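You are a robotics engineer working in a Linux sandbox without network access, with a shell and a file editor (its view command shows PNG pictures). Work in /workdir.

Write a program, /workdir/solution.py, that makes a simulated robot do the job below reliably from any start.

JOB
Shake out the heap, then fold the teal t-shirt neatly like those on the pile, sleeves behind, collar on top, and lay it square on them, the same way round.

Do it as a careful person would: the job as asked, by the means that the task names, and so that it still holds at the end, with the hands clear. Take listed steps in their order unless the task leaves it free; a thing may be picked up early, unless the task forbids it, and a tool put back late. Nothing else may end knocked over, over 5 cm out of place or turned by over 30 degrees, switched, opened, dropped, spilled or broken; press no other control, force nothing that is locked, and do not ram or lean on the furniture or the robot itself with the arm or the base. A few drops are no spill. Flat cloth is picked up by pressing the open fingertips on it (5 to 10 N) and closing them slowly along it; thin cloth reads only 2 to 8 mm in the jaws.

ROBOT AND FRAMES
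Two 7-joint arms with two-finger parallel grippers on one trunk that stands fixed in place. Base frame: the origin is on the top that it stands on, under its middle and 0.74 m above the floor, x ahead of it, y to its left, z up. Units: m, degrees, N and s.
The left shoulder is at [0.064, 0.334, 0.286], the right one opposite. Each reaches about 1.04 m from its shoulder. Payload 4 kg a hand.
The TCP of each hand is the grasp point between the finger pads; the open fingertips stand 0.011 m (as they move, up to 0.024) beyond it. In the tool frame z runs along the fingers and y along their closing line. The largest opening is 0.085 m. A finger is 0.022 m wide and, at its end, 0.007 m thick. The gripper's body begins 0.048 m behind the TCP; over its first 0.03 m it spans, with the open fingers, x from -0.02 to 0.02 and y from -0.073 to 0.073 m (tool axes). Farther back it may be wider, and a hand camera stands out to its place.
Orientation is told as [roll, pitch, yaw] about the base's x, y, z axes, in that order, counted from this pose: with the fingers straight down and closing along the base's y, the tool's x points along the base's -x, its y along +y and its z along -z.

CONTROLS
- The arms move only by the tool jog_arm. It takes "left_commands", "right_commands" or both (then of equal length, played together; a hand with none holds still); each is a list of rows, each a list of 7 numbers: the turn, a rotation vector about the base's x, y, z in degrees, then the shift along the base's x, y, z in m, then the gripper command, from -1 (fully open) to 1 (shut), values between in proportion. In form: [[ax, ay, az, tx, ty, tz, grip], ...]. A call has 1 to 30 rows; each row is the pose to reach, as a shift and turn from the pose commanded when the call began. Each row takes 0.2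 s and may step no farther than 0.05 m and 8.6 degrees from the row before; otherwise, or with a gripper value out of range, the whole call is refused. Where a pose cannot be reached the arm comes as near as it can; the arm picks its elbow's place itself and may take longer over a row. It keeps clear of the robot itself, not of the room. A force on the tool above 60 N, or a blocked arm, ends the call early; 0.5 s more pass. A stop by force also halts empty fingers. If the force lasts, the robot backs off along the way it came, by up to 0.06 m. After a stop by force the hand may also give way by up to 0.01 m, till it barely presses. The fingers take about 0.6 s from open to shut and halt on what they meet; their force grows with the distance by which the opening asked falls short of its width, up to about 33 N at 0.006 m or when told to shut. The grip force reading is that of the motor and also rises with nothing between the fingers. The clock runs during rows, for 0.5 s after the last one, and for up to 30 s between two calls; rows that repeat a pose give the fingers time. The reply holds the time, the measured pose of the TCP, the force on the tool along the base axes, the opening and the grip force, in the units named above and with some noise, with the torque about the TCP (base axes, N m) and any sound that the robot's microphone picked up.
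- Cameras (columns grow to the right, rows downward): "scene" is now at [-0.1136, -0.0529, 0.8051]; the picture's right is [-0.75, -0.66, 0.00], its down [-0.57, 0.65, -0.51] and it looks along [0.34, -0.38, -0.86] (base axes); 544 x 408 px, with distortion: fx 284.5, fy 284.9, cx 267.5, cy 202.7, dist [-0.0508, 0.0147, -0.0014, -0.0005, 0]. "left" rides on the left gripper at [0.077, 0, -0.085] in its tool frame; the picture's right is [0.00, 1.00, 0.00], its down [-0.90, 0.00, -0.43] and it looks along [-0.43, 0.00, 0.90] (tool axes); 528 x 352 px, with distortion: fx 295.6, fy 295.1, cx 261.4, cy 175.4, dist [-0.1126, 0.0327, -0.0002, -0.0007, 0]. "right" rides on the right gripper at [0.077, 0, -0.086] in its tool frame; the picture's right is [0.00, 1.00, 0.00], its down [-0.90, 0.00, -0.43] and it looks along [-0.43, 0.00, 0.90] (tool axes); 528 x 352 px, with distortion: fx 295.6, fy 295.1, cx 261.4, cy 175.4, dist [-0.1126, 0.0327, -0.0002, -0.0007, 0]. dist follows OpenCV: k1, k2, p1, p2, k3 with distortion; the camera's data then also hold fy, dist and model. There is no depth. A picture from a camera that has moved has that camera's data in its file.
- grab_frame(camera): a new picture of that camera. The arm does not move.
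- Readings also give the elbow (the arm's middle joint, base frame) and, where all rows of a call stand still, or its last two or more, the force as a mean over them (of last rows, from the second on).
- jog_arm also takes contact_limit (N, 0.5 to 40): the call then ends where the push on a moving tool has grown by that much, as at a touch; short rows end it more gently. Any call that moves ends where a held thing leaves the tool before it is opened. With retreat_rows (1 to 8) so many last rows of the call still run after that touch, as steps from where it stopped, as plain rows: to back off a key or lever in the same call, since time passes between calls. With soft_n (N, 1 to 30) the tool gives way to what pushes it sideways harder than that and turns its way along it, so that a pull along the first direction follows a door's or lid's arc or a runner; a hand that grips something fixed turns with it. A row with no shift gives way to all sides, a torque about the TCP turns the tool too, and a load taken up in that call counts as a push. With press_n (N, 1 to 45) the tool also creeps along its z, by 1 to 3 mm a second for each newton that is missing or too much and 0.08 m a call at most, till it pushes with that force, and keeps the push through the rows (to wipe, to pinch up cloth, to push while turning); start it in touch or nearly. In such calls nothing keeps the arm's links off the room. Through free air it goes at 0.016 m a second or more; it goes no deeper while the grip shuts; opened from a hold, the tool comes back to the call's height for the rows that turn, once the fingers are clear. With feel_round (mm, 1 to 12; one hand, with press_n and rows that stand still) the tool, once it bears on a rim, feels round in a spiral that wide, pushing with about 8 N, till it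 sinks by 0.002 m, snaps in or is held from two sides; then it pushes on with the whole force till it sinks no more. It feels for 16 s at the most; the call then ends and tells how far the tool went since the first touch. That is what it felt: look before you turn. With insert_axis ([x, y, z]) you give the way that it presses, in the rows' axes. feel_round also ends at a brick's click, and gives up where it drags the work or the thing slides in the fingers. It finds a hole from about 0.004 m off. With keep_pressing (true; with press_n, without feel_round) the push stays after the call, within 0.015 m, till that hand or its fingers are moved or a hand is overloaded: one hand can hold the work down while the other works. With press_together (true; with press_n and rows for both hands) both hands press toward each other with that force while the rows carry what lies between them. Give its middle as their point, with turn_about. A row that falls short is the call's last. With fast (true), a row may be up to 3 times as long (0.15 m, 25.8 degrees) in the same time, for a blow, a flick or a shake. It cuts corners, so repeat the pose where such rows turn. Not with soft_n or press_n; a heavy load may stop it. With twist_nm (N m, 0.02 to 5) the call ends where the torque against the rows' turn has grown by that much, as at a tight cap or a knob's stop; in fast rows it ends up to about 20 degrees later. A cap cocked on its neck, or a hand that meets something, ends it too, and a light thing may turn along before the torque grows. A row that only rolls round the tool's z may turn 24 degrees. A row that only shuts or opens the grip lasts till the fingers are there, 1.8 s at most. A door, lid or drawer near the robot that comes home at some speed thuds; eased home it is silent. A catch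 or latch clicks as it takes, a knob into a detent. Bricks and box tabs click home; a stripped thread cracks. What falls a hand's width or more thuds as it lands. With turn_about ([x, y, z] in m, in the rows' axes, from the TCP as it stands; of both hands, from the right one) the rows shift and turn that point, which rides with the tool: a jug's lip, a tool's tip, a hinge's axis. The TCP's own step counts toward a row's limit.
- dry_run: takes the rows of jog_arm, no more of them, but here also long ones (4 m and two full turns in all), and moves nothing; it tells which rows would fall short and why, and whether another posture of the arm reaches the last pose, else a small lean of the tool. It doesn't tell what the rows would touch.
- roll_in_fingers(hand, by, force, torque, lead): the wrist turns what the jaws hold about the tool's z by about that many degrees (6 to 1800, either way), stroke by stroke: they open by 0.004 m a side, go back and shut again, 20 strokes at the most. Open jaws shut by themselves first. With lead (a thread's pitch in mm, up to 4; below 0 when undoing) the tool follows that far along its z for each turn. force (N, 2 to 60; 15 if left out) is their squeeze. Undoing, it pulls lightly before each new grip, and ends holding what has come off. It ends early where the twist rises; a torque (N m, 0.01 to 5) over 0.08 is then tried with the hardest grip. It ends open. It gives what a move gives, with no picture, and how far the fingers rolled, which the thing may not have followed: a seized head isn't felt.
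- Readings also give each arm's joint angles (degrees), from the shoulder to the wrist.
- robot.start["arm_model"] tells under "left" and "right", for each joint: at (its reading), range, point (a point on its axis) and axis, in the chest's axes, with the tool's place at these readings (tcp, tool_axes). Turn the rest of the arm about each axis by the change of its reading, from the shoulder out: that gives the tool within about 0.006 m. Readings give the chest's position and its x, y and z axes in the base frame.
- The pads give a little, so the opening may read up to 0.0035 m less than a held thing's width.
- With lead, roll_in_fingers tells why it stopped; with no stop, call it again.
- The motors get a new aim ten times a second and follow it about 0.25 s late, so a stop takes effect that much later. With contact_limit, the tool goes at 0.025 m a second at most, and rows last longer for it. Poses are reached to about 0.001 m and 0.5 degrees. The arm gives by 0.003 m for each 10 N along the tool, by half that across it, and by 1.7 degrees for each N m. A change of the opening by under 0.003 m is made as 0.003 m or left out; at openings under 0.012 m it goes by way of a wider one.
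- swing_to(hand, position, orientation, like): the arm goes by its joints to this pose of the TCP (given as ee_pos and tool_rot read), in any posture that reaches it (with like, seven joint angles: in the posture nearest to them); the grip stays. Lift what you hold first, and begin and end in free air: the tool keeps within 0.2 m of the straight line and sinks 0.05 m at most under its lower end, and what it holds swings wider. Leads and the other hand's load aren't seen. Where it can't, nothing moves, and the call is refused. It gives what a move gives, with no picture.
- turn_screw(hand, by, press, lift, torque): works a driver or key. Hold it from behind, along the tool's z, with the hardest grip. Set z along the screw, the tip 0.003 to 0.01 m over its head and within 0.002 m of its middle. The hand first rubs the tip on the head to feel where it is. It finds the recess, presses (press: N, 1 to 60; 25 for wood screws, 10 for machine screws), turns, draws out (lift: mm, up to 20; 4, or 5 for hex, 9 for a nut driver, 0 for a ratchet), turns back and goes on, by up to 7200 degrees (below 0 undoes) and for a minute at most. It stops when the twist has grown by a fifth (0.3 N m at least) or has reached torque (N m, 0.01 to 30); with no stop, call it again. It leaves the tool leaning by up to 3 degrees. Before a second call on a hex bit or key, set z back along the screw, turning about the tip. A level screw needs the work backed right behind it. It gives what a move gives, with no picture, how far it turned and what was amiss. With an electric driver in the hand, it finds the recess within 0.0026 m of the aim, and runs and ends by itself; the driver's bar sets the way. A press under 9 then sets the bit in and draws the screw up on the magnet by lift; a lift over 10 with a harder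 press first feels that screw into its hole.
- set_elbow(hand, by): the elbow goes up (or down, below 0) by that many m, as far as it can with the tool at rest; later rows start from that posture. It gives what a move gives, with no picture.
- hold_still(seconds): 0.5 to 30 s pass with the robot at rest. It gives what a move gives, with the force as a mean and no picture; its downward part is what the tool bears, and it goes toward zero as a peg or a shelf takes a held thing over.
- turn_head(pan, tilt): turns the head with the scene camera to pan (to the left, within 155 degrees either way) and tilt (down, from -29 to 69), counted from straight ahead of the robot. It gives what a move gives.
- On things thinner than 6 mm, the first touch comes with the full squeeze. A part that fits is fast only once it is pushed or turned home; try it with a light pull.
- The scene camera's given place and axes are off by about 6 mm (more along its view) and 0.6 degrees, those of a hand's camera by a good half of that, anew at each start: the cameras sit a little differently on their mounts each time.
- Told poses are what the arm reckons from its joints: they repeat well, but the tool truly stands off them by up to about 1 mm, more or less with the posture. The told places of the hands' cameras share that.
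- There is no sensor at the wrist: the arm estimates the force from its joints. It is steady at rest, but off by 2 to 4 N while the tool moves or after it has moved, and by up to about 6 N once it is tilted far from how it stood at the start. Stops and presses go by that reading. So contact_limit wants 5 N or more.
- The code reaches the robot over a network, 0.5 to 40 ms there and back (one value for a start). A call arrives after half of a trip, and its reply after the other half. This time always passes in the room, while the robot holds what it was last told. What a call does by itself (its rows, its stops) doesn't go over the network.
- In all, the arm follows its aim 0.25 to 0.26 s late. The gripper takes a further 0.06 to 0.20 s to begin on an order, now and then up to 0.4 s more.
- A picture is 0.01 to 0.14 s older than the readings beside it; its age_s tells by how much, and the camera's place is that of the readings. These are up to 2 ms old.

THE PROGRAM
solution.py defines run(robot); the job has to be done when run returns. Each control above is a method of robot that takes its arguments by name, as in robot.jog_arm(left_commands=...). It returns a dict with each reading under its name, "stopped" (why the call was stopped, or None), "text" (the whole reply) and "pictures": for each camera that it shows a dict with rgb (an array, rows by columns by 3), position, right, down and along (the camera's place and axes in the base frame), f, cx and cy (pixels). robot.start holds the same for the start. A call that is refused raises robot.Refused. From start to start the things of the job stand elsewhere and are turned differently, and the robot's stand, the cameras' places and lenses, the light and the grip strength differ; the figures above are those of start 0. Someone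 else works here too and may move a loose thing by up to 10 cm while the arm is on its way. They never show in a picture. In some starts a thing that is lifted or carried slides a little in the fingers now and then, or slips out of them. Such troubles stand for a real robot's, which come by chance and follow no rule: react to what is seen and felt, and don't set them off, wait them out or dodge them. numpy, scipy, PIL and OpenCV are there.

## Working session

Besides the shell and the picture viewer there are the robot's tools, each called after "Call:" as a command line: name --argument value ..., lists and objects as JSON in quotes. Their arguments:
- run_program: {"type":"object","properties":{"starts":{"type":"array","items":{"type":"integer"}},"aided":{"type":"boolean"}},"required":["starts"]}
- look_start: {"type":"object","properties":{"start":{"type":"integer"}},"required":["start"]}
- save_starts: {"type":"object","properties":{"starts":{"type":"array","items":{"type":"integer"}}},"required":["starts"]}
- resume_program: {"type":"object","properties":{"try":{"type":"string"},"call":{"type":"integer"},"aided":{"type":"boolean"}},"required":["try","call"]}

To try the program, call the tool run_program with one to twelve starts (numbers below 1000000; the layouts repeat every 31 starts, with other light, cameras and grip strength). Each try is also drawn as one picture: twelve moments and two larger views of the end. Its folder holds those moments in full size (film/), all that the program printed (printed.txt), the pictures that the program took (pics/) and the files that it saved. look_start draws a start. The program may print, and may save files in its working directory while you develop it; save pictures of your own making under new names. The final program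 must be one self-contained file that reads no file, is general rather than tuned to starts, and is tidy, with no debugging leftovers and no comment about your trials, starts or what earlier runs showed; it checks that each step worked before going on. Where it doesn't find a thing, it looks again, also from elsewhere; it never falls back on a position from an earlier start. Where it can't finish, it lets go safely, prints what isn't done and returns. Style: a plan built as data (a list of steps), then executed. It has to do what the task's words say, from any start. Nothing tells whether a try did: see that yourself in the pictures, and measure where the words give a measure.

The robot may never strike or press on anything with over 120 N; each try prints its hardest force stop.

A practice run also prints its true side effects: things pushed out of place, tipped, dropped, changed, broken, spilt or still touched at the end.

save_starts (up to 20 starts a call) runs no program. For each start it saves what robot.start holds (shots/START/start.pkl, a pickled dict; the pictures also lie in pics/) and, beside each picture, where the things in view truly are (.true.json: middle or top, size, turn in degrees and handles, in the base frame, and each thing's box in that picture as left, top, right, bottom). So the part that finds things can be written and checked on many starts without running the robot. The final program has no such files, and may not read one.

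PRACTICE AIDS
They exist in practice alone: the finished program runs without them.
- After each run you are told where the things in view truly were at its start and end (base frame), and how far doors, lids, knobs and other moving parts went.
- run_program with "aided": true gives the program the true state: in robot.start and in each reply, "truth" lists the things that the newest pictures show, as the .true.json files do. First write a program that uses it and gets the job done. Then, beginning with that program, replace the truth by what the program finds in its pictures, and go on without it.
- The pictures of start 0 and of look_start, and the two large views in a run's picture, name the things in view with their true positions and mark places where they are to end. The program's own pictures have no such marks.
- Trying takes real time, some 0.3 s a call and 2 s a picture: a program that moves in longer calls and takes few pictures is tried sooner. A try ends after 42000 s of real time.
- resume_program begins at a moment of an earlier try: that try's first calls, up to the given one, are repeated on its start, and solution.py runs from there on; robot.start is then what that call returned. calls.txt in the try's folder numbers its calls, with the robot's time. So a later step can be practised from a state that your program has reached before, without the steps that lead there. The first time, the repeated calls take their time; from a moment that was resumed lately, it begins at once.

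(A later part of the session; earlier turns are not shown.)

```bash
cd /workdir; cat runs/041_start805/calls.txt | awk '{printf "%s:%s:%s  ", $1,$2,$4} END{print ""}'; cat dev/seq.py; cat src/z_dev.py; cat src/v17.py
```

```text
1:7.8:swing_to  2:15.7:swing_to  3:15.7:grab_frame  4:24.6:swing_to  5:26.7:swing_to  6:27.4:jog_arm  7:27.4:grab_frame  8:38.6:swing_to  9:39.3:jog_arm  10:39.3:grab_frame  11:45.5:swing_to  12:51.4:swing_to  13:52.1:jog_arm  14:52.1:grab_frame  15:63.6:swing_to  16:64.3:jog_arm  17:64.3:grab_frame  18:64.5:grab_frame  19:67.8:swing_to  20:68.6:jog_arm  21:68.6:grab_frame  22:69.4:jog_arm  23:69.4:grab_frame  24:72.0:swing_to  25:72.8:jog_arm  26:72.8:grab_frame  27:77.8:swing_to  28:79.3:jog_arm  29:80.5:jog_arm  30:84.1:jog_arm  31:85.4:jog_arm  32:86.8:jog_arm  33:118.4:swing_to  34:119.8:jog_arm  35:119.8:grab_frame  36:127.3:swing_to  37:133.6:swing_to  38:134.3:jog_arm  39:134.3:grab_frame  40:135.1:jog_arm  41:135.1:grab_frame  42:136.5:jog_arm  43:138.6:jog_arm  44:144.8:jog_arm  45:146.9:jog_arm  46:152.4:jog_arm  47:154.4:set_elbow  48:159.7:jog_arm  49:162.6:jog_arm  50:162.6:grab_frame  51:169.7:jog_arm  52:174.7:swing_to  53:176.9:swing_to  54:178.3:jog_arm  55:178.3:grab_frame  56:186.6:swing_to  57:190.7:swing_to  58:191.8:jog_arm  59:191.8:grab_frame  60:192.6:jog_arm  61:192.6:grab_frame  62:194.0:jog_arm  63:196.1:jog_arm  64:198.9:jog_arm  65:202.7:jog_arm  66:204.2:jog_arm  67:207.6:jog_arm  68:214.3:jog_arm  69:221.1:swing_to  70:225.8:swing_to  71:226.9:jog_arm  72:226.9:grab_frame  73:231.4:swing_to  74:233.2:swing_to  75:234.3:jog_arm  76:234.3:grab_frame  77:235.1:jog_arm  78:235.1:grab_frame  79:236.5:jog_arm  80:238.6:jog_arm  81:240.7:jog_arm  82:245.6:jog_arm  83:248.9:swing_to  84:252.0:swing_to  85:253.3:jog_arm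  86:253.3:grab_frame  87:256.5:swing_to  88:259.6:swing_to  89:260.9:jog_arm  90:260.9:grab_frame  91:261.7:jog_arm  92:261.7:grab_frame  93:263.2:jog_arm  94:265.4:jog_arm  95:267.4:jog_arm  96:272.3:jog_arm  97:276.2:swing_to  98:279.4:swing_to  99:280.7:jog_arm  100:280.8:grab_frame  101:287.1:swing_to  102:293.5:swing_to  103:294.2:jog_arm  104:294.2:grab_frame  105:295.6:jog_arm  106:295.6:grab_frame  107:297.0:jog_arm  108:299.1:jog_arm  109:301.6:jog_arm  110:308.2:jog_arm  111:311.1:swing_to  112:312.4:jog_arm  113:312.4:grab_frame  114:316.5:swing_to  115:317.8:jog_arm  116:317.8:grab_frame  117:325.5:swing_to  118:328.8:swing_to  119:329.5:jog_arm  120:329.5:grab_frame  121:330.3:jog_arm  122:330.3:grab_frame  123:331.5:jog_arm  124:333.6:jog_arm  125:336.6:jog_arm  126:342.7:jog_arm  127:349.2:jog_arm  128:352.4:swing_to  129:355.6:swing_to  130:356.7:jog_arm  131:356.7:grab_frame  132:359.1:swing_to  133:363.0:swing_to  
"""all high hand pictures of clean runs, from above"""
from t_state import *
ims=[]
for n in sys.argv[1].split():
    d=glob.glob('/workdir/runs/0*_start'+n)[-1]; P=true_pile(int(n))
    fs=[f for f in sorted(glob.glob(d+'/pics/*.png')) if 'scene' not in f and pic(f).position[2]>0.33 and int(f.split('/')[-1][:3])>48]
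    for f in fs:
        p=pic(f); v=TopView(p,P,0.01,half=0.8,cell=0.005); c=v.xy[v.teal]; c=(c.min(0)+c.max(0))/2 if len(c) else P.origin
        im=draw(TopView(p,Frame(c,P.angle),0.01,half=0.33,cell=0.003)); cv2.putText(im,n+' '+f.split('/')[-1][:3],(3,14),0,0.5,(0,0,255),1); ims.append(im)
grid(ims[:int(sys.argv[2]) if len(sys.argv)>2 else None],7)

# ================================================================ DEV
import time, traceback
_LOG=open('log.txt','w',buffering=1); _T0=time.time(); _JOB=[None]; _N=[0]; _STEP=['']; _CALLS=[0]; _RESUME=[None]
def _r(x):
    if isinstance(x,np.ndarray): return np.round(x,3).tolist()
    if isinstance(x,(float,np.floating)): return round(float(x),3)
    return x
def log(*a):
    t=_JOB[0].rig.state['time_s'] if _JOB[0] else 0
    print('%6.1f %5.0f'%(t,time.time()-_T0),*[_r(x) for x in a],file=_LOG)
def _hands(rig):
    return ' '.join('%s w%.4f g%.0f z%.3f F%s'%(h[0],rig.state[h+'_width'],rig.state[h+'_gripper_force'],rig.state[h+'_ee_pos'][2],rig.state[h+'_contact_force']) for h in HANDS)
_call=Rig.call
def _call2(self,name,**a):
    try: out=_call(self,name,**a)
    except Trouble as e: log('   REFUSED',name,a.get('hand'),_r(np.array(a.get('position',0))),str(e)[:260]); raise
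    _CALLS[0]+=1
    if out.get('stopped'): log('   STOP',name,out['stopped'][:120])
    for l in out.get('text','').split('\n'):
        if name!='set_elbow' and 'out of reach' in l or 'sound' in l or 'heard' in l or 'short' in l: log('   NOTE',l[:200])
    if name=='set_elbow' or name=='swing_to' and self.elbow_drift(a['hand'])>0.03: log('  ',name,a['hand'],self.elbow_drift(a['hand']),self.state[a['hand']+'_joint angles'])
    if name=='jog_arm':
        for h in HANDS:
            e=norm(Arm(h,self.pose(h)).elbow-self.state[h+'_elbow'])
            if e>0.13 and h+'_commands' in a: log('   elbow off',h,e,'twist',round(float(Arm(h,self.pose(h)).twist)),self.state[h+'_joint angles'])
    if name=='grab_frame' and self.state.get(a['camera']+'_ee_pos',[0,0,1])[2]>0.22:
        for t in out.get('truth') or []:
            if t['name']=='teal t-shirt': log('   truth own',t['own_corners'],'neck',t['neck'],'top',t['top_z'],'open',t['lies_open'],*(['corners',t['corners']] if _STEP[0] in ('size','top','check','return') else []))
    return out
Rig.call=_call2
def _after(cls,name,f):
    g=getattr(cls,name)
    def w(self,*a,**k):
        out=g(self,*a,**k); f(self,out,*a,**k); return out
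    setattr(cls,name,w)
_after(Rig,'work_fingers',lambda s,o,h,g,*a,**k:len(g)>1 and log('   regrip',_hands(s)))
_after(Rig,'pinch',lambda s,o,*a,**k:log('   pinched',_hands(s)))
_after(Job,'stretch',lambda s,o,*a:log('   taut',o[4],_hands(s.rig)))
_after(Job,'measure_pile',lambda s,o,*a:log('   pile',s.pile.origin,s.pile.angle,s.pile.length,s.pile.width,s.pile.top))
_fb=fit_box
def fit_box(*a):
    f=_fb(*a); log('   box',f.origin,f.angle,f.length,f.width,'sticks',f.outside(a[0]).max()); return f
_after(Job,'front_is_up',lambda s,o,*a:log('   front up',o))
def _fin(job,o,hold):
    _N[0]+=1; pickle.dump((dict(job.rig.state['pictures']['scene']),hold,[job.rig.pose(h) for h in HANDS]),open('h%02d.pkl'%_N[0],'wb')); log('   front near',o,hold)
_after(Job,'front_is_near',_fin)
_after(Job,'route_on',lambda s,o,*a:o.cost>3 and log('   on',o.cost))
_after(Rig,'feel_height',lambda s,o,*a:log('   felt',o))
_app=Rig.approach
def _app2(self,route):
    log('   route %.1f'%route.cost,*['%s at %s yaw %.0f lean %.0f/%.0f'%(h[0],_r(p[1,:2]),p[1,3],norm(p[1,4:]),norm(p[:,4:]).max()) for h,p in route.poses.items()])
    if _JOB[0] is not None and getattr(_JOB[0],'_view',None) is not None:
        v,name=_JOB[0]._view; im=cv2.imread(name)
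        if im is not None:
            for h,p in route.poses.items():
                def px(xy): return tuple(int(round((v.ticks[-1]-c)/v.cell)) for c in v.frame.of(xy)[::-1])
                d=0.022*heading(p[1,3]+90); cv2.line(im,px(p[1,:2]-d),px(p[1,:2]+d),(0,0,255) if h=='left' else (255,0,255),1)
                cv2.circle(im,px(p[1,:2]),2,(0,0,255),-1)
            cv2.imwrite(name,im)
    return _app(self,route)
Rig.approach=_app2
def _saved(job,out,*a,**k):
    v=out[0]; _N[0]+=1; name='v%02d_%s.png'%(_N[0],_STEP[0].replace(' ',''))
    im=v.rgb[...,::-1].astype(np.uint8).copy(); im[~v.clear]//=2
    if job.pile is not None: im[(np.abs(job.pile.outside(v.xy))<0.001)&(np.indices(im.shape[:2]).sum(0)%6<2)]=(0,255,255)
    cv2.imwrite(name,im[::-1,::-1]); job._view=(v,name); log('   look',name,out[1],'eye',v.picture.position)
_after(Job,'look',_saved)
def _widths(job,*a,**k):
    s,t=job.flat.of(job.outline)
    log('   outline s',s.min(),s.max(),' '.join('%.2f:%.0f/%.0f'%(st,-1000*job.out(-1,st),1000*job.out(1,st)) for st in (0.03,0.06,0.12,0.18,0.24,0.3,0.36,0.4)))
_after(Job,'fold_side',_widths); _after(Job,'measure_flat',_widths); _after(Job,'align_strip',_widths); _after(Job,'calibrate',lambda j,o:log('   cameras',{h:_r(e) for h,e in j.rig.camera_error.items()})); _after(TopView,'shift_from',lambda v,o,*a:log('   shifted',*o)); _after(Job,'trim',_widths)
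_after(Job,'shift_under',lambda s,o,*a:log('   shift',a[0],o))
import pickle,dataclasses
def _pack(x):
    if dataclasses.is_dataclass(x): return ('DC',type(x).__name__,{k:_pack(v) for k,v in vars(x).items()})
    if isinstance(x,TopView): return ('TV',dict(x.picture.data,position=x.picture.position),x.picture.clear>0,_pack(x.frame),x.height,-x.ticks[0],x.cell)
    if isinstance(x,dict): return {k:_pack(v) for k,v in x.items()}
    if isinstance(x,list): return [_pack(v) for v in x]
    return x
def _unpack(x):
    if isinstance(x,tuple) and x and isinstance(x[0],str) and x[0]=='DC':
        c=globals()[x[1]]; names={f.name for f in dataclasses.fields(c)}; return c(**{k:_unpack(v) for k,v in x[2].items() if k in names})
    if isinstance(x,tuple) and x and isinstance(x[0],str) and x[0]=='TV':
        p=Picture(x[1],BODY_BALLS[:1,:3],[0],False); p.clear=x[2].astype(np.float32); return TopView(p,_unpack(x[3]),x[4],x[5],x[6])
    if isinstance(x,dict): return {k:_unpack(v) for k,v in x.items()}
    if isinstance(x,list): return [_unpack(v) for v in x]
    return x
def _dump(job,name):
    pickle.dump(_pack({k:v for k,v in dict(vars(job),_cam=job.rig.camera_error).items() if k not in ('rig','_view')}),open(name,'wb'))
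def resume(run,call,step,**over):
    def load(job):
        vars(job).update(_unpack(pickle.load(open('/workdir/runs/%s/state_%03d.pkl'%(run,call),'rb')))); vars(job).update(over); job.rig.camera_error=getattr(job,'_cam',{}); _CALLS[0]=call
    _RESUME[0]=(load,step)
def _trace(rig,tag):
    out=rig.robot.grab_frame(camera='scene'); _CALLS[0]+=1; _N[0]+=1
    cv2.imwrite('s%02d_%s.png'%(_N[0],tag),np.array(out['pictures']['scene']['rgb'])[...,::-1])
    t=[t for t in out.get('truth') or [] if t['name']=='teal t-shirt']
    log('   trace',tag,*[(h[0],_r(rig.pose(h)[:3]),_r(rig.pose(h)[3:].round())) for h in HANDS],*[(k,t[0][k]) for k in ('centre','neck','corners') if t])
class _Over(Exception): pass
_CAP=[1e9]; _END=[None,False]
for _s in PLAN:
    def _mk(st):
        def act(job,*a):
            _JOB[0]=job
            if _RESUME[0]:
                if _RESUME[0][1]!=st.name: return None
                _RESUME[0][0](job); _RESUME[0]=None
            if job.rig.state['time_s']>_CAP[0] and st.name not in ('check','return','clear'): raise _Over()
            if _END[0]==st.name and _END[1]: raise _Over()
            if st.name=='check': _END[1]=True
            _STEP[0]=st.name; log('STEP',st.name,'after call',_CALLS[0]); _dump(job,'state_%03d.pkl'%_CALLS[0])
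            try: return getattr(job,name)(*a)
            except Trouble as e: log('TROUBLE',e,'->',e.then,_hands(job.rig)); raise
            except _Over: raise
            except Exception: log(traceback.format_exc()); raise
        name=st.action.__name__; return act
    _s.action=_mk(_s); _s.needed=(lambda need,name:lambda job:_RESUME[0][1]==name if _RESUME[0] else need(job))(_s.needed,_s.name)
_IDS=@IDS@
def which(robot):
    t=[t for t in robot.start.get('truth') or [] if 'folded' in t['name']]
    if not t: return -1
    return min(_IDS,key=lambda s:np.abs(np.array(_IDS[s])-t[0]['centre'][:2]).sum())
_run=run
def run(robot):
    if 'variant' in globals(): variant(which(robot))
    try: _run(robot)
    except _Over: log('TIME CAP')
    log('END')
def _aim(job,*a,**k):
    log('   lays',{k:(_r(v.frame.origin),_r(v.frame.angle),v.forward,_r(v.run),_r(v.cost)) for k,v in dict(job.flat_lays,near=job.shaken_lays[True],far=job.shaken_lays[False]).items() if v},'place',job.place.origin)
_after(Job,'find',_aim)
def _close(job,*a,**k):
    rig,pile=job.rig,job.pile
    if not hasattr(rig.robot,'dry_run'): return
    opts=[(float(Arm(h,p).strain(pile))+abs(w)/60+abs(l-30)/10,h,p) for h in HANDS for w in (0,30,-30,60,-60) for l in (30,15,0)
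          for p in [np.r_[pile.at(0.09)+(0.05+l/300)*heading(pile.angle+w),0.15+(30-l)/500,pile.angle+w,l*heading(pile.angle+w)]]]
    c,h,p=min(opts,key=lambda o:o[0])
    if rig.travel({h:p,other_hand(h):rig.rests(other_hand(h))[2]}):
        cv2.imwrite('close%02d.png'%_N[0],rig.picture(h).rgb[...,::-1].astype(np.uint8))
        q=p.copy(); q[2]+=0.1; rig.swing(h,q)
_cs=Job.check_stack; _FORCE=[0,'unstack']
def _cs2(job):
    try: _cs(job)
    finally:
        with suppress(Trouble):
            v,p=job.view,job.pile; top,mis=v.locate(job.pile_view,p)
            log('   RESULT',tuple(round(float(x),3) for x in (p.outside(v.outline(job.folded_in(v,p.origin))).max(),*p.of(top.origin),wrap(top.angle-p.angle),mis)))
        if _CLOSE[0]: _close(job)
    if _FORCE[0]: _FORCE[0]-=1; raise Trouble('forced',_FORCE[1])
Job.check_stack=_cs2; _CLOSE=[True]
_CAP[0]=1000
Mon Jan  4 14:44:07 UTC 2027
```

View /workdir/runs/041_start805/film.png

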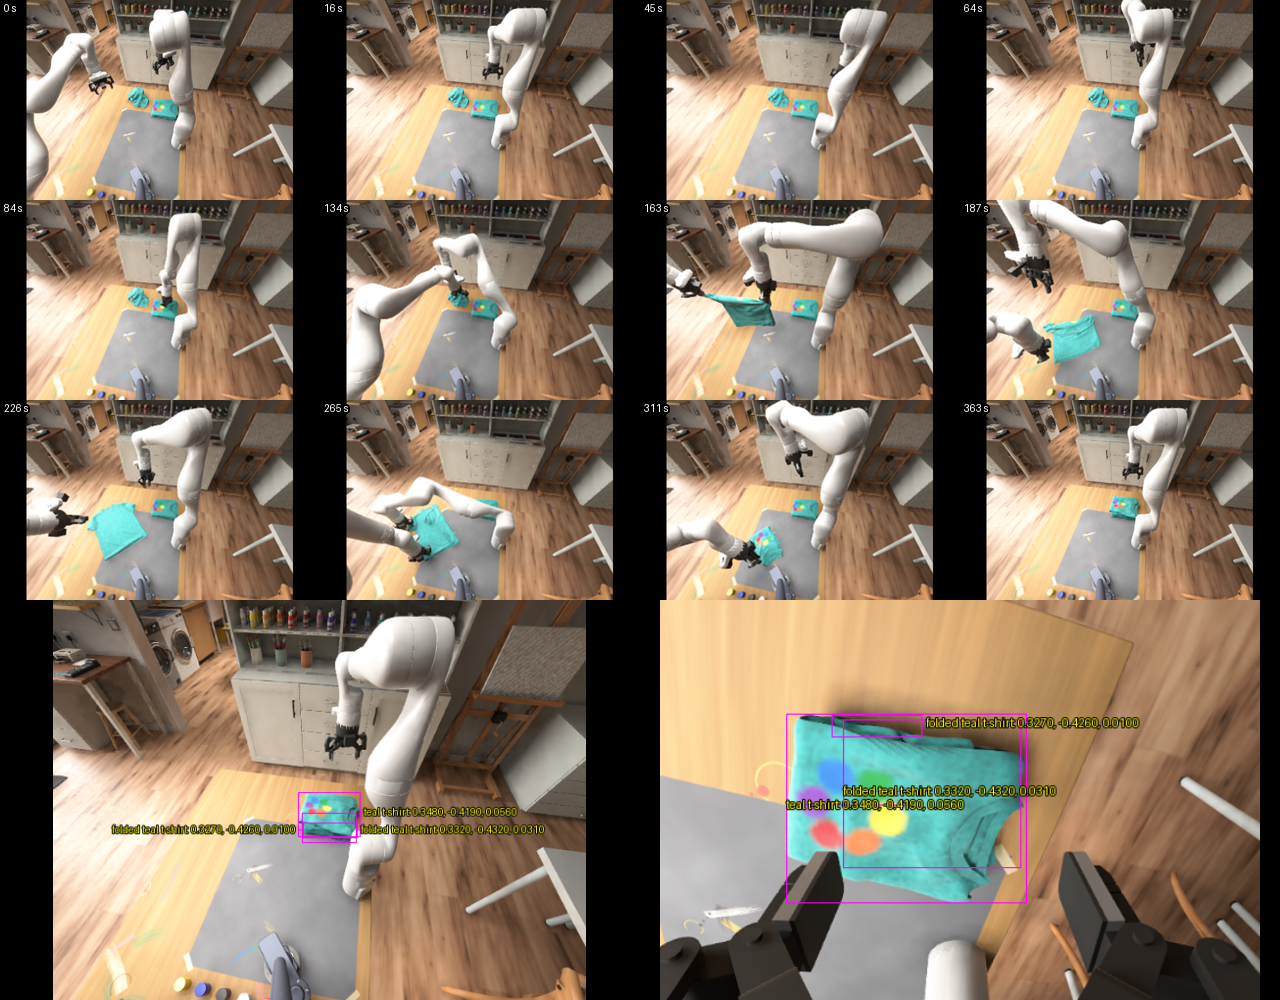

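```bash
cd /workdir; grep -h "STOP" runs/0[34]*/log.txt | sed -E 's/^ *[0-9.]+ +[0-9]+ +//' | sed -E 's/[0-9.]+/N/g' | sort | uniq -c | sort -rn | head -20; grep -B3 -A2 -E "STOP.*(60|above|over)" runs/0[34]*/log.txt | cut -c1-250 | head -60
```

```text
    315 STOP jog_arm stopped in row N (right hand): the force on the tool changed by as much as was asked; the commanded pose now lies on the
    281 STOP jog_arm stopped in row N (left hand): the force on the tool changed by as much as was asked; the commanded pose now lies on the 
      3 STOP jog_arm stopped in row N (right hand): the force on the tool passed its limit at N N (the readings are from after the stop); th
      3 STOP jog_arm stopped in row N (left hand): the held thing left the tool; the commanded pose is now the measured one
      1 STOP jog_arm stopped in row N (right hand): the held thing left the tool; the commanded pose is now the measured one
runs/030_start419/log.txt- 816.9  5959    route 0.9 l at [0.272, -0.143] yaw 351 lean 0/30 r at [0.515, -0.183] yaw 351 lean 0/30
runs/030_start419/log.txt- 823.4  5963    shift left 0.004
runs/030_start419/log.txt- 824.9  5964    shift right 0.016
runs/030_start419/log.txt: 826.7  5972    STOP jog_arm stopped in row 5 (right hand): the force on the tool passed its limit at 60 N (the readings are from after the stop); th
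runs/030_start419/log.txt- 826.7  5972 TROUBLE a move was stopped (stopped in row 5 (right hand): the force on the tool passed its limit at 60 N (the readings are from after the stop); the commanded pose is now the measured one) -> None l w0.0452 g0 
runs/030_start419/log.txt- 828.6  5984 STEP shake after call 322
--
runs/030_start419/log.txt- 909.1  6412    route 0.9 l at [0.445, -0.07] yaw 261 lean 6/30 r at [0.416, -0.26] yaw 261 lean 0/30
runs/030_start419/log.txt- 917.4  6417    shift left 0.0
runs/030_start419/log.txt- 918.2  6418    shift right 0.008
runs/030_start419/log.txt: 919.9  6429    STOP jog_arm stopped in row 5 (right hand): the force on the tool passed its limit at 60 N (the readings are from after the stop); th
runs/030_start419/log.txt- 919.9  6429 TROUBLE a move was stopped (stopped in row 5 (right hand): the force on the tool passed its limit at 60 N (the readings are from after the stop); the commanded pose is now the measured one) -> None l w0.0448 g0 
runs/030_start419/log.txt- 921.8  6439 END
```

```bash
cd /workdir; cat > solution.py <<'E'
def run(robot):
    print(robot.start.get('stopped'))
    print(robot.start.get('text'))
E
```

```text
(no output)
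```

Call:
resume_program --try "041_start805" --call 44

```text
start 805: the program ran to its end; ended at 145 s after 0 calls; force stops 1, the hardest at 60 N; side effects: class tee is still touched; picture: runs/042_start805/film.png
truly, at the start (base frame, m): teal t-shirt middle [0.579, -0.302, 0.031], its own corners (two of the hem, then the upper outer ends) [[0.614, -0.233, 0.001], [0.584, -0.299, 0.002], [0.466, -0.292, 0.001], [0.672, -0.296, 0.001]], the middle of its top edge [0.514, -0.361, 0.005], 20% lying open; folded teal t-shirt middle [0.332, -0.432, 0.031], turned 136.0 degrees; folded teal t-shirt middle [0.327, -0.426, 0.01], turned 134.0 degrees
truly, at the end (base frame, m): teal t-shirt middle [0.583, -0.301, 0.03], its own corners (two of the hem, then the upper outer ends) [[0.614, -0.232, 0.002], [0.585, -0.299, 0.002], [0.479, -0.3, 0.002], [0.667, -0.29, 0.006]], the middle of its top edge [0.518, -0.365, 0.007], 19% lying open; folded teal t-shirt middle [0.327, -0.426, 0.01], turned 134.0 degrees; folded teal t-shirt middle [0.332, -0.432, 0.031], turned 136.0 degrees
None
time_s: 144.8
left_ee_pos: [0.4776, -0.296, 0.027]
left_tool_rot: [-0.4, 18.3, 121.2]
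left_contact_force: [1.9, 2.2, 6.9]
left_mean force: [1.46, 2.23, 6.13]
left_moment: [-0.13, -0.09, -0.03]
left_width: 0.0048
left_gripper_force: 7.1
left_joint angles: [55.5, 64.2, -1.4, 54.1, 1.1, 43.4, 2.1]
left_elbow: [0.2791, 0.0211, 0.4689]
right_ee_pos: [0.6716, -0.2933, 0.0305]
right_tool_rot: [-0.1, 0.0, -28.7]
right_contact_force: [-0.8, -2.8, 7.0]
right_mean force: [-1.0, -2.23, 6.86]
right_moment: [0.47, -0.21, -0.05]
right_width: 0.0071
right_gripper_force: 9.4
right_joint angles: [3.0, 56.9, -0.7, 67.1, 0.8, 56.0, 147.5]
right_elbow: [0.4121, -0.3172, 0.516]
left joints allow a turn about the tool's z of: [200.0, -200.0]
right joints allow a turn about the tool's z of: [220.0, -60.0]
chest position: [0.0, 0.0, 0.2857]
chest axes: [[1.0, 0.0, 0.0002], [0.0, 1.0, -0.0001], [-0.0002, 0.0001, 1.0]]
head pan, tilt: [-35.9, 49.6]
stops so far: 1, the hardest at 60 N
```

```bash
cd /workdir; cp old/ctx22a/solution.py solution.py
```

```text
(no output)
```

```bash
cd /workdir; cat > solution.py <<'E'
def run(robot):
    print(robot.start.get('stopped'))
    print(robot.start.get('text'))
E
```

```text
(no output)
```

Call:
resume_program --try "041_start805" --call 43

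```text
start 805: the program ran to its end; ended at 139 s after 0 calls; force stops 1, the hardest at 60 N; side effects: class tee is still touched; picture: runs/043_start805/film.png
truly, at the start (base frame, m): teal t-shirt middle [0.579, -0.302, 0.031], its own corners (two of the hem, then the upper outer ends) [[0.614, -0.233, 0.001], [0.584, -0.299, 0.002], [0.466, -0.292, 0.001], [0.672, -0.296, 0.001]], the middle of its top edge [0.514, -0.361, 0.005], 20% lying open; folded teal t-shirt middle [0.332, -0.432, 0.031], turned 136.0 degrees; folded teal t-shirt middle [0.327, -0.426, 0.01], turned 134.0 degrees
truly, at the end (base frame, m): teal t-shirt middle [0.579, -0.302, 0.03], its own corners (two of the hem, then the upper outer ends) [[0.614, -0.233, 0.001], [0.584, -0.299, 0.002], [0.466, -0.292, 0.001], [0.672, -0.297, 0.001]], the middle of its top edge [0.514, -0.362, 0.005], 20% lying open; folded teal t-shirt middle [0.327, -0.426, 0.01], turned 134.0 degrees; folded teal t-shirt middle [0.332, -0.432, 0.031], turned 136.0 degrees
None
time_s: 138.6
left_ee_pos: [0.4726, -0.2915, 0.0284]
left_tool_rot: [0.2, 17.8, 121.2]
left_contact_force: [0.2, 1.3, 0.0]
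left_moment: [-0.2, -0.11, -0.08]
left_width: 0.0452
left_gripper_force: 0.1
left_joint angles: [55.0, 63.4, -2.0, 55.4, 0.8, 43.4, 2.7]
left_elbow: [0.28, 0.025, 0.4742]
right_ee_pos: [0.6707, -0.2922, 0.0292]
right_tool_rot: [-0.1, 0.3, -28.4]
right_contact_force: [0.7, 0.1, 3.1]
right_moment: [0.12, 0.04, 0.02]
right_width: 0.0448
right_gripper_force: 0.6
right_joint angles: [3.1, 57.0, -0.7, 67.0, 0.6, 56.2, 147.8]
right_elbow: [0.4132, -0.3168, 0.5149]
left joints allow a turn about the tool's z of: [200.0, -200.0]
right joints allow a turn about the tool's z of: [210.0, -60.0]
chest position: [0.0001, 0.0, 0.2857]
chest axes: [[1.0, 0.0, 0.0], [0.0, 1.0, 0.0], [0.0, 0.0, 1.0]]
head pan, tilt: [-35.9, 49.6]
stops so far: 1, the hardest at 60 N
```

```bash
cd /workdir; cp old/ctx22a/solution.py solution.py
```

```text
(no output)
```

```bash
cd /workdir; cat > solution.py <<'E'
def run(robot):
    print(robot.start.get('stopped'))
    print('\n'.join(l for l in robot.start.get('text').split('\n') if not l.startswith(('chest','head'))))
E
```

```text
(no output)
```

Call:
resume_program --try "041_start805" --call 30

```text
start 805: the program ran to its end; ended at 84 s after 0 calls; force stops 0; side effects: tee pile is still touched; picture: runs/044_start805/film.png
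truly, at the start (base frame, m): teal t-shirt middle [0.579, -0.302, 0.031], its own corners (two of the hem, then the upper outer ends) [[0.614, -0.233, 0.001], [0.584, -0.299, 0.002], [0.466, -0.292, 0.001], [0.672, -0.296, 0.001]], the middle of its top edge [0.514, -0.361, 0.005], 20% lying open; folded teal t-shirt middle [0.332, -0.432, 0.031], turned 136.0 degrees; folded teal t-shirt middle [0.327, -0.426, 0.01], turned 134.0 degrees
truly, at the end (base frame, m): teal t-shirt middle [0.579, -0.302, 0.031], its own corners (two of the hem, then the upper outer ends) [[0.614, -0.233, 0.001], [0.584, -0.299, 0.002], [0.466, -0.292, 0.001], [0.672, -0.296, 0.001]], the middle of its top edge [0.514, -0.361, 0.005], 20% lying open; folded teal t-shirt middle [0.332, -0.432, 0.03], turned 136.0 degrees; folded teal t-shirt middle [0.327, -0.426, 0.01], turned 134.0 degrees
stopped in row 4 (right hand): the force on the tool changed by as much as was asked; the commanded pose now lies on the row's line, as far along as the tool got
time_s: 84.1
left_ee_pos: [0.2497, 0.6591, 0.2696]
left_tool_rot: [0.0, -0.1, -120.2]
left_contact_force: [0.4, 0.2, -0.4]
left_moment: [0.05, 0.01, 0.0]
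left_width: 0.0853
left_gripper_force: 0.1
left_joint angles: [-59.0, 12.2, 1.6, 99.8, -0.4, 68.1, 0.9]
left_elbow: [0.101, 0.409, 0.6972]
right_ee_pos: [0.3357, -0.4304, 0.0638]
right_tool_rot: [-0.1, -0.2, 179.9]
right_contact_force: [-2.8, 0.7, 2.4]
right_moment: [0.07, -0.34, -0.09]
right_width: 0.0
right_gripper_force: 31.4
right_joint angles: [-20.1, 25.3, 0.2, 133.3, -0.3, 21.6, 20.6]
right_elbow: [0.2272, -0.3968, 0.6659]
right joints allow a turn about the tool's z of: [270.0, -230.0]
stopped in row 4 (right hand): the force on the tool changed by as much as was asked; the commanded pose now lies on the row's line, as far along as the tool got
```

Call:
resume_program --try "041_start805" --call 1

```text
start 805: the program ran to its end; ended at 8 s after 0 calls; force stops 0; side effects: none; picture: runs/045_start805/film.png
truly, at the start (base frame, m): teal t-shirt middle [0.579, -0.302, 0.031], its own corners (two of the hem, then the upper outer ends) [[0.614, -0.233, 0.001], [0.584, -0.299, 0.002], [0.466, -0.292, 0.001], [0.672, -0.296, 0.001]], the middle of its top edge [0.514, -0.361, 0.005], 20% lying open; folded teal t-shirt middle [0.332, -0.432, 0.031], turned 136.0 degrees; folded teal t-shirt middle [0.327, -0.426, 0.01], turned 134.0 degrees
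truly, at the end (base frame, m): teal t-shirt middle [0.579, -0.302, 0.031], its own corners (two of the hem, then the upper outer ends) [[0.614, -0.233, 0.001], [0.584, -0.299, 0.002], [0.466, -0.292, 0.001], [0.672, -0.296, 0.001]], the middle of its top edge [0.514, -0.361, 0.005], 20% lying open; folded teal t-shirt middle [0.332, -0.432, 0.031], turned 136.0 degrees; folded teal t-shirt middle [0.327, -0.426, 0.01], turned 134.0 degrees
None
time_s: 7.8
left_ee_pos: [0.3892, 0.5202, 0.2706]
left_tool_rot: [0.1, 0.0, -150.2]
left_contact_force: [0.0, -0.1, -0.7]
left_moment: [0.03, -0.03, -0.02]
left_width: 0.0853
left_gripper_force: 0.1
left_joint angles: [-29.0, 12.1, 1.5, 99.7, -0.4, 68.2, 0.9]
left_elbow: [0.135, 0.378, 0.6972]
right_ee_pos: [0.4289, -0.4575, 0.3403]
right_tool_rot: [0.0, -0.1, 0.1]
right_contact_force: [-0.1, 0.0, -0.2]
right_moment: [-0.01, 0.0, 0.02]
right_width: 0.0853
right_gripper_force: 0.0
right_joint angles: [28.7, 16.3, 64.0, 89.7, -14.7, 83.2, -143.7]
right_elbow: [0.172, -0.279, 0.688]
```

```bash
cd /workdir; cp old/ctx22a/solution.py solution.py
```

```text
(no output)
```

```bash
cd /workdir; cat > solution.py <<'E'
def run(robot):
    print(robot.start.get('stopped'))
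    print('\n'.join(l for l in robot.start.get('text').split('\n') if not l.startswith(('chest','head'))))
E
```

```text
(no output)
```

Call:
resume_program --try "041_start805" --call 37

```text
start 805: the program ran to its end; ended at 133 s after 0 calls; force stops 1, the hardest at 60 N; side effects: none; picture: runs/046_start805/film.png
truly, at the start (base frame, m): teal t-shirt middle [0.579, -0.302, 0.031], its own corners (two of the hem, then the upper outer ends) [[0.614, -0.233, 0.001], [0.584, -0.299, 0.002], [0.466, -0.292, 0.001], [0.672, -0.296, 0.001]], the middle of its top edge [0.514, -0.361, 0.005], 20% lying open; folded teal t-shirt middle [0.332, -0.432, 0.031], turned 136.0 degrees; folded teal t-shirt middle [0.327, -0.426, 0.01], turned 134.0 degrees
truly, at the end (base frame, m): teal t-shirt middle [0.579, -0.302, 0.031], its own corners (two of the hem, then the upper outer ends) [[0.614, -0.233, 0.001], [0.584, -0.299, 0.002], [0.466, -0.292, 0.001], [0.672, -0.296, 0.001]], the middle of its top edge [0.514, -0.361, 0.005], 20% lying open; folded teal t-shirt middle [0.332, -0.432, 0.031], turned 136.0 degrees; folded teal t-shirt middle [0.327, -0.426, 0.01], turned 134.0 degrees
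None
time_s: 133.1
left_ee_pos: [0.4721, -0.2912, 0.168]
left_tool_rot: [-0.2, 23.9, 121.4]
left_contact_force: [1.6, 1.2, -0.8]
left_moment: [-0.18, 0.28, -0.06]
left_width: 0.0853
left_gripper_force: 0.1
left_joint angles: [55.4, 50.3, -1.3, 58.9, 0.3, 46.9, 2.3]
left_elbow: [0.248, 0.067, 0.5552]
right_ee_pos: [0.6707, -0.2927, 0.17]
right_tool_rot: [0.2, -0.2, -29.0]
right_contact_force: [-1.7, -0.6, 3.0]
right_moment: [0.34, -0.21, -0.04]
right_width: 0.0848
right_gripper_force: 0.1
right_joint angles: [2.9, 47.4, -1.0, 59.5, 0.7, 72.9, 147.3]
right_elbow: [0.3692, -0.3198, 0.5709]
stops so far: 1, the hardest at 60 N
```

```bash
cd /workdir; cp old/ctx22a/solution.py solution.py
```

```text
(no output)
```

```bash
cd /workdir; cat > solution.py <<'E'
def run(robot):
    print(robot.start.get('stopped'))
    print('\n'.join(l for l in robot.start.get('text').split('\n') if not l.startswith(('chest','head'))))
E
```

```text
(no output)
```

Call:
resume_program --try "041_start805" --call 33

```text
start 805: the program ran to its end; ended at 118 s after 0 calls; force stops 1, the hardest at 60 N; side effects: none; picture: runs/047_start805/film.png
truly, at the start (base frame, m): teal t-shirt middle [0.579, -0.302, 0.031], its own corners (two of the hem, then the upper outer ends) [[0.614, -0.233, 0.001], [0.584, -0.299, 0.002], [0.466, -0.292, 0.001], [0.672, -0.296, 0.001]], the middle of its top edge [0.514, -0.361, 0.005], 20% lying open; folded teal t-shirt middle [0.332, -0.432, 0.031], turned 136.0 degrees; folded teal t-shirt middle [0.327, -0.426, 0.01], turned 134.0 degrees
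truly, at the end (base frame, m): teal t-shirt middle [0.579, -0.302, 0.031], its own corners (two of the hem, then the upper outer ends) [[0.614, -0.233, 0.001], [0.584, -0.299, 0.002], [0.466, -0.292, 0.001], [0.672, -0.296, 0.001]], the middle of its top edge [0.514, -0.361, 0.005], 20% lying open; folded teal t-shirt middle [0.332, -0.432, 0.031], turned 136.0 degrees; folded teal t-shirt middle [0.327, -0.426, 0.01], turned 134.0 degrees
None
time_s: 118.4
left_ee_pos: [0.2496, 0.6592, 0.2697]
left_tool_rot: [0.0, -0.1, -120.2]
left_contact_force: [0.2, 0.0, -0.6]
left_moment: [0.08, 0.01, 0.0]
left_width: 0.0853
left_gripper_force: 0.1
left_joint angles: [-59.0, 12.2, 1.6, 99.8, -0.4, 68.1, 0.9]
left_elbow: [0.101, 0.409, 0.6972]
right_ee_pos: [0.5276, -0.3198, 0.2751]
right_tool_rot: [0.0, 18.0, -160.0]
right_contact_force: [-1.9, 1.1, 0.0]
right_moment: [-0.08, -0.29, -0.05]
right_width: 0.0
right_gripper_force: 33.2
right_joint angles: [-10.9, 12.8, -9.0, 101.2, -6.3, 49.6, 25.8]
right_elbow: [0.1502, -0.3528, 0.6959]
stops so far: 1, the hardest at 60 N
```

Call:
resume_program --try "041_start805" --call 36

```text
start 805: the program ran to its end; ended at 127 s after 0 calls; force stops 1, the hardest at 60 N; side effects: none; picture: runs/048_start805/film.png
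truly, at the start (base frame, m): teal t-shirt middle [0.579, -0.302, 0.031], its own corners (two of the hem, then the upper outer ends) [[0.614, -0.233, 0.001], [0.584, -0.299, 0.002], [0.466, -0.292, 0.001], [0.672, -0.296, 0.001]], the middle of its top edge [0.514, -0.361, 0.005], 20% lying open; folded teal t-shirt middle [0.332, -0.432, 0.031], turned 136.0 degrees; folded teal t-shirt middle [0.327, -0.426, 0.01], turned 134.0 degrees
truly, at the end (base frame, m): teal t-shirt middle [0.579, -0.302, 0.031], its own corners (two of the hem, then the upper outer ends) [[0.614, -0.233, 0.001], [0.584, -0.299, 0.002], [0.466, -0.292, 0.001], [0.672, -0.296, 0.001]], the middle of its top edge [0.514, -0.361, 0.005], 20% lying open; folded teal t-shirt middle [0.332, -0.432, 0.031], turned 136.0 degrees; folded teal t-shirt middle [0.327, -0.426, 0.01], turned 134.0 degrees
None
time_s: 127.3
left_ee_pos: [0.2498, 0.659, 0.2696]
left_tool_rot: [0.0, -0.1, -120.2]
left_contact_force: [0.3, 0.0, -0.6]
left_moment: [0.08, 0.04, 0.01]
left_width: 0.0853
left_gripper_force: 0.1
left_joint angles: [-59.0, 12.2, 1.6, 99.8, -0.4, 68.1, 0.8]
left_elbow: [0.101, 0.409, 0.6972]
right_ee_pos: [0.6707, -0.2927, 0.1699]
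right_tool_rot: [0.2, -0.2, -28.9]
right_contact_force: [-1.7, -0.8, 3.0]
right_moment: [0.35, -0.2, -0.04]
right_width: 0.0848
right_gripper_force: 0.1
right_joint angles: [2.9, 47.4, -1.0, 59.5, 0.7, 72.9, 147.3]
right_elbow: [0.3702, -0.3198, 0.5709]
stops so far: 1, the hardest at 60 N
```

```bash
cd /workdir; cp old/ctx22a/solution.py solution.py
```

```text
(no output)
```

```bash
cd /workdir; cat > solution.py <<'E'
def run(robot):
    print(robot.start.get('stopped'))
    print('\n'.join(l for l in robot.start.get('text').split('\n') if not l.startswith(('chest','head','left'))))
E
```

```text
(no output)
```

Call:
resume_program --try "041_start805" --call 31

```text
start 805: the program ran to its end; ended at 85 s after 0 calls; force stops 1, the hardest at 60 N; side effects: tee pile is still touched; picture: runs/049_start805/film.png
truly, at the start (base frame, m): teal t-shirt middle [0.579, -0.302, 0.031], its own corners (two of the hem, then the upper outer ends) [[0.614, -0.233, 0.001], [0.584, -0.299, 0.002], [0.466, -0.292, 0.001], [0.672, -0.296, 0.001]], the middle of its top edge [0.514, -0.361, 0.005], 20% lying open; folded teal t-shirt middle [0.332, -0.432, 0.031], turned 136.0 degrees; folded teal t-shirt middle [0.327, -0.426, 0.01], turned 134.0 degrees
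truly, at the end (base frame, m): teal t-shirt middle [0.579, -0.302, 0.031], its own corners (two of the hem, then the upper outer ends) [[0.614, -0.233, 0.001], [0.584, -0.299, 0.002], [0.466, -0.292, 0.001], [0.672, -0.296, 0.001]], the middle of its top edge [0.514, -0.361, 0.005], 20% lying open; folded teal t-shirt middle [0.332, -0.432, 0.029], turned 136.0 degrees; folded teal t-shirt middle [0.327, -0.426, 0.01], turned 134.0 degrees
stopped in row 1 (right hand): the force on the tool passed its limit at 60 N (the readings are from after the stop); the commanded pose is now the measured one
time_s: 85.4
right_ee_pos: [0.3355, -0.4302, 0.061]
right_tool_rot: [-0.1, 0.0, 179.9]
right_contact_force: [-0.6, 2.2, 4.9]
right_moment: [-0.08, -0.06, -0.04]
right_width: 0.0
right_gripper_force: 31.4
right_joint angles: [-20.2, 25.7, 0.1, 133.6, -0.3, 20.7, 20.6]
right_elbow: [0.2302, -0.3978, 0.6649]
right joints allow a turn about the tool's z of: [270.0, -230.0]
stops so far: 1, the hardest at 60 N
stopped in row 1 (right hand): the force on the tool passed its limit at 60 N (the readings are from after the stop); the commanded pose is now the measured one
```

Call:
resume_program --try "041_start805" --call 32

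```text
start 805: the program ran to its end; ended at 87 s after 0 calls; force stops 1, the hardest at 60 N; side effects: none; picture: runs/050_start805/film.png
truly, at the start (base frame, m): teal t-shirt middle [0.579, -0.302, 0.031], its own corners (two of the hem, then the upper outer ends) [[0.614, -0.233, 0.001], [0.584, -0.299, 0.002], [0.466, -0.292, 0.001], [0.672, -0.296, 0.001]], the middle of its top edge [0.514, -0.361, 0.005], 20% lying open; folded teal t-shirt middle [0.332, -0.432, 0.031], turned 136.0 degrees; folded teal t-shirt middle [0.327, -0.426, 0.01], turned 134.0 degrees
truly, at the end (base frame, m): teal t-shirt middle [0.579, -0.302, 0.031], its own corners (two of the hem, then the upper outer ends) [[0.614, -0.233, 0.001], [0.584, -0.299, 0.002], [0.466, -0.292, 0.001], [0.672, -0.296, 0.001]], the middle of its top edge [0.514, -0.361, 0.005], 20% lying open; folded teal t-shirt middle [0.332, -0.432, 0.031], turned 136.0 degrees; folded teal t-shirt middle [0.327, -0.426, 0.01], turned 134.0 degrees
None
time_s: 86.8
right_ee_pos: [0.3341, -0.4299, 0.1905]
right_tool_rot: [0.0, 0.0, 179.9]
right_contact_force: [-1.3, 0.4, 0.5]
right_moment: [0.06, -0.23, 0.01]
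right_width: 0.0
right_gripper_force: 33.2
right_joint angles: [-20.0, 7.0, 0.3, 123.2, 0.0, 49.7, 20.3]
right_elbow: [0.1072, -0.3528, 0.7029]
right joints allow a turn about the tool's z of: [200.0, -160.0]
stops so far: 1, the hardest at 60 N
```

```bash
cd /workdir; cp old/ctx22a/solution.py solution.py
```

```text
(no output)
```

```bash
cd /workdir; python3 - <<'E'
import glob,collections
c=collections.Counter(); hs=[]
for f in sorted(glob.glob('runs/0[234]*/log.txt')):
    L=open(f).read().split('\n')
    for i,l in enumerate(L):
        if ' felt' in l:
            k=0;j=i-1;ts=[]
            while 'route' not in L[j]:
                if 'STOP' in L[j]: k+=1; ts.append(L[j].split()[0]+' '+L[j].split('stopped in')[1][:7])
                j-=1
            c[k]+=1; hs.append(float(l.split()[-1]))
            if k!=2: print(f,k,ts[::-1],l.split()[-1])
print(c); print(collections.Counter(hs))
E
```

```text
Counter({2: 228})
Counter({0.04: 63, 0.041: 62, 0.042: 33, 0.043: 28, 0.044: 18, 0.039: 6, 0.038: 5, 0.037: 5, 0.046: 4, 0.045: 4})
```

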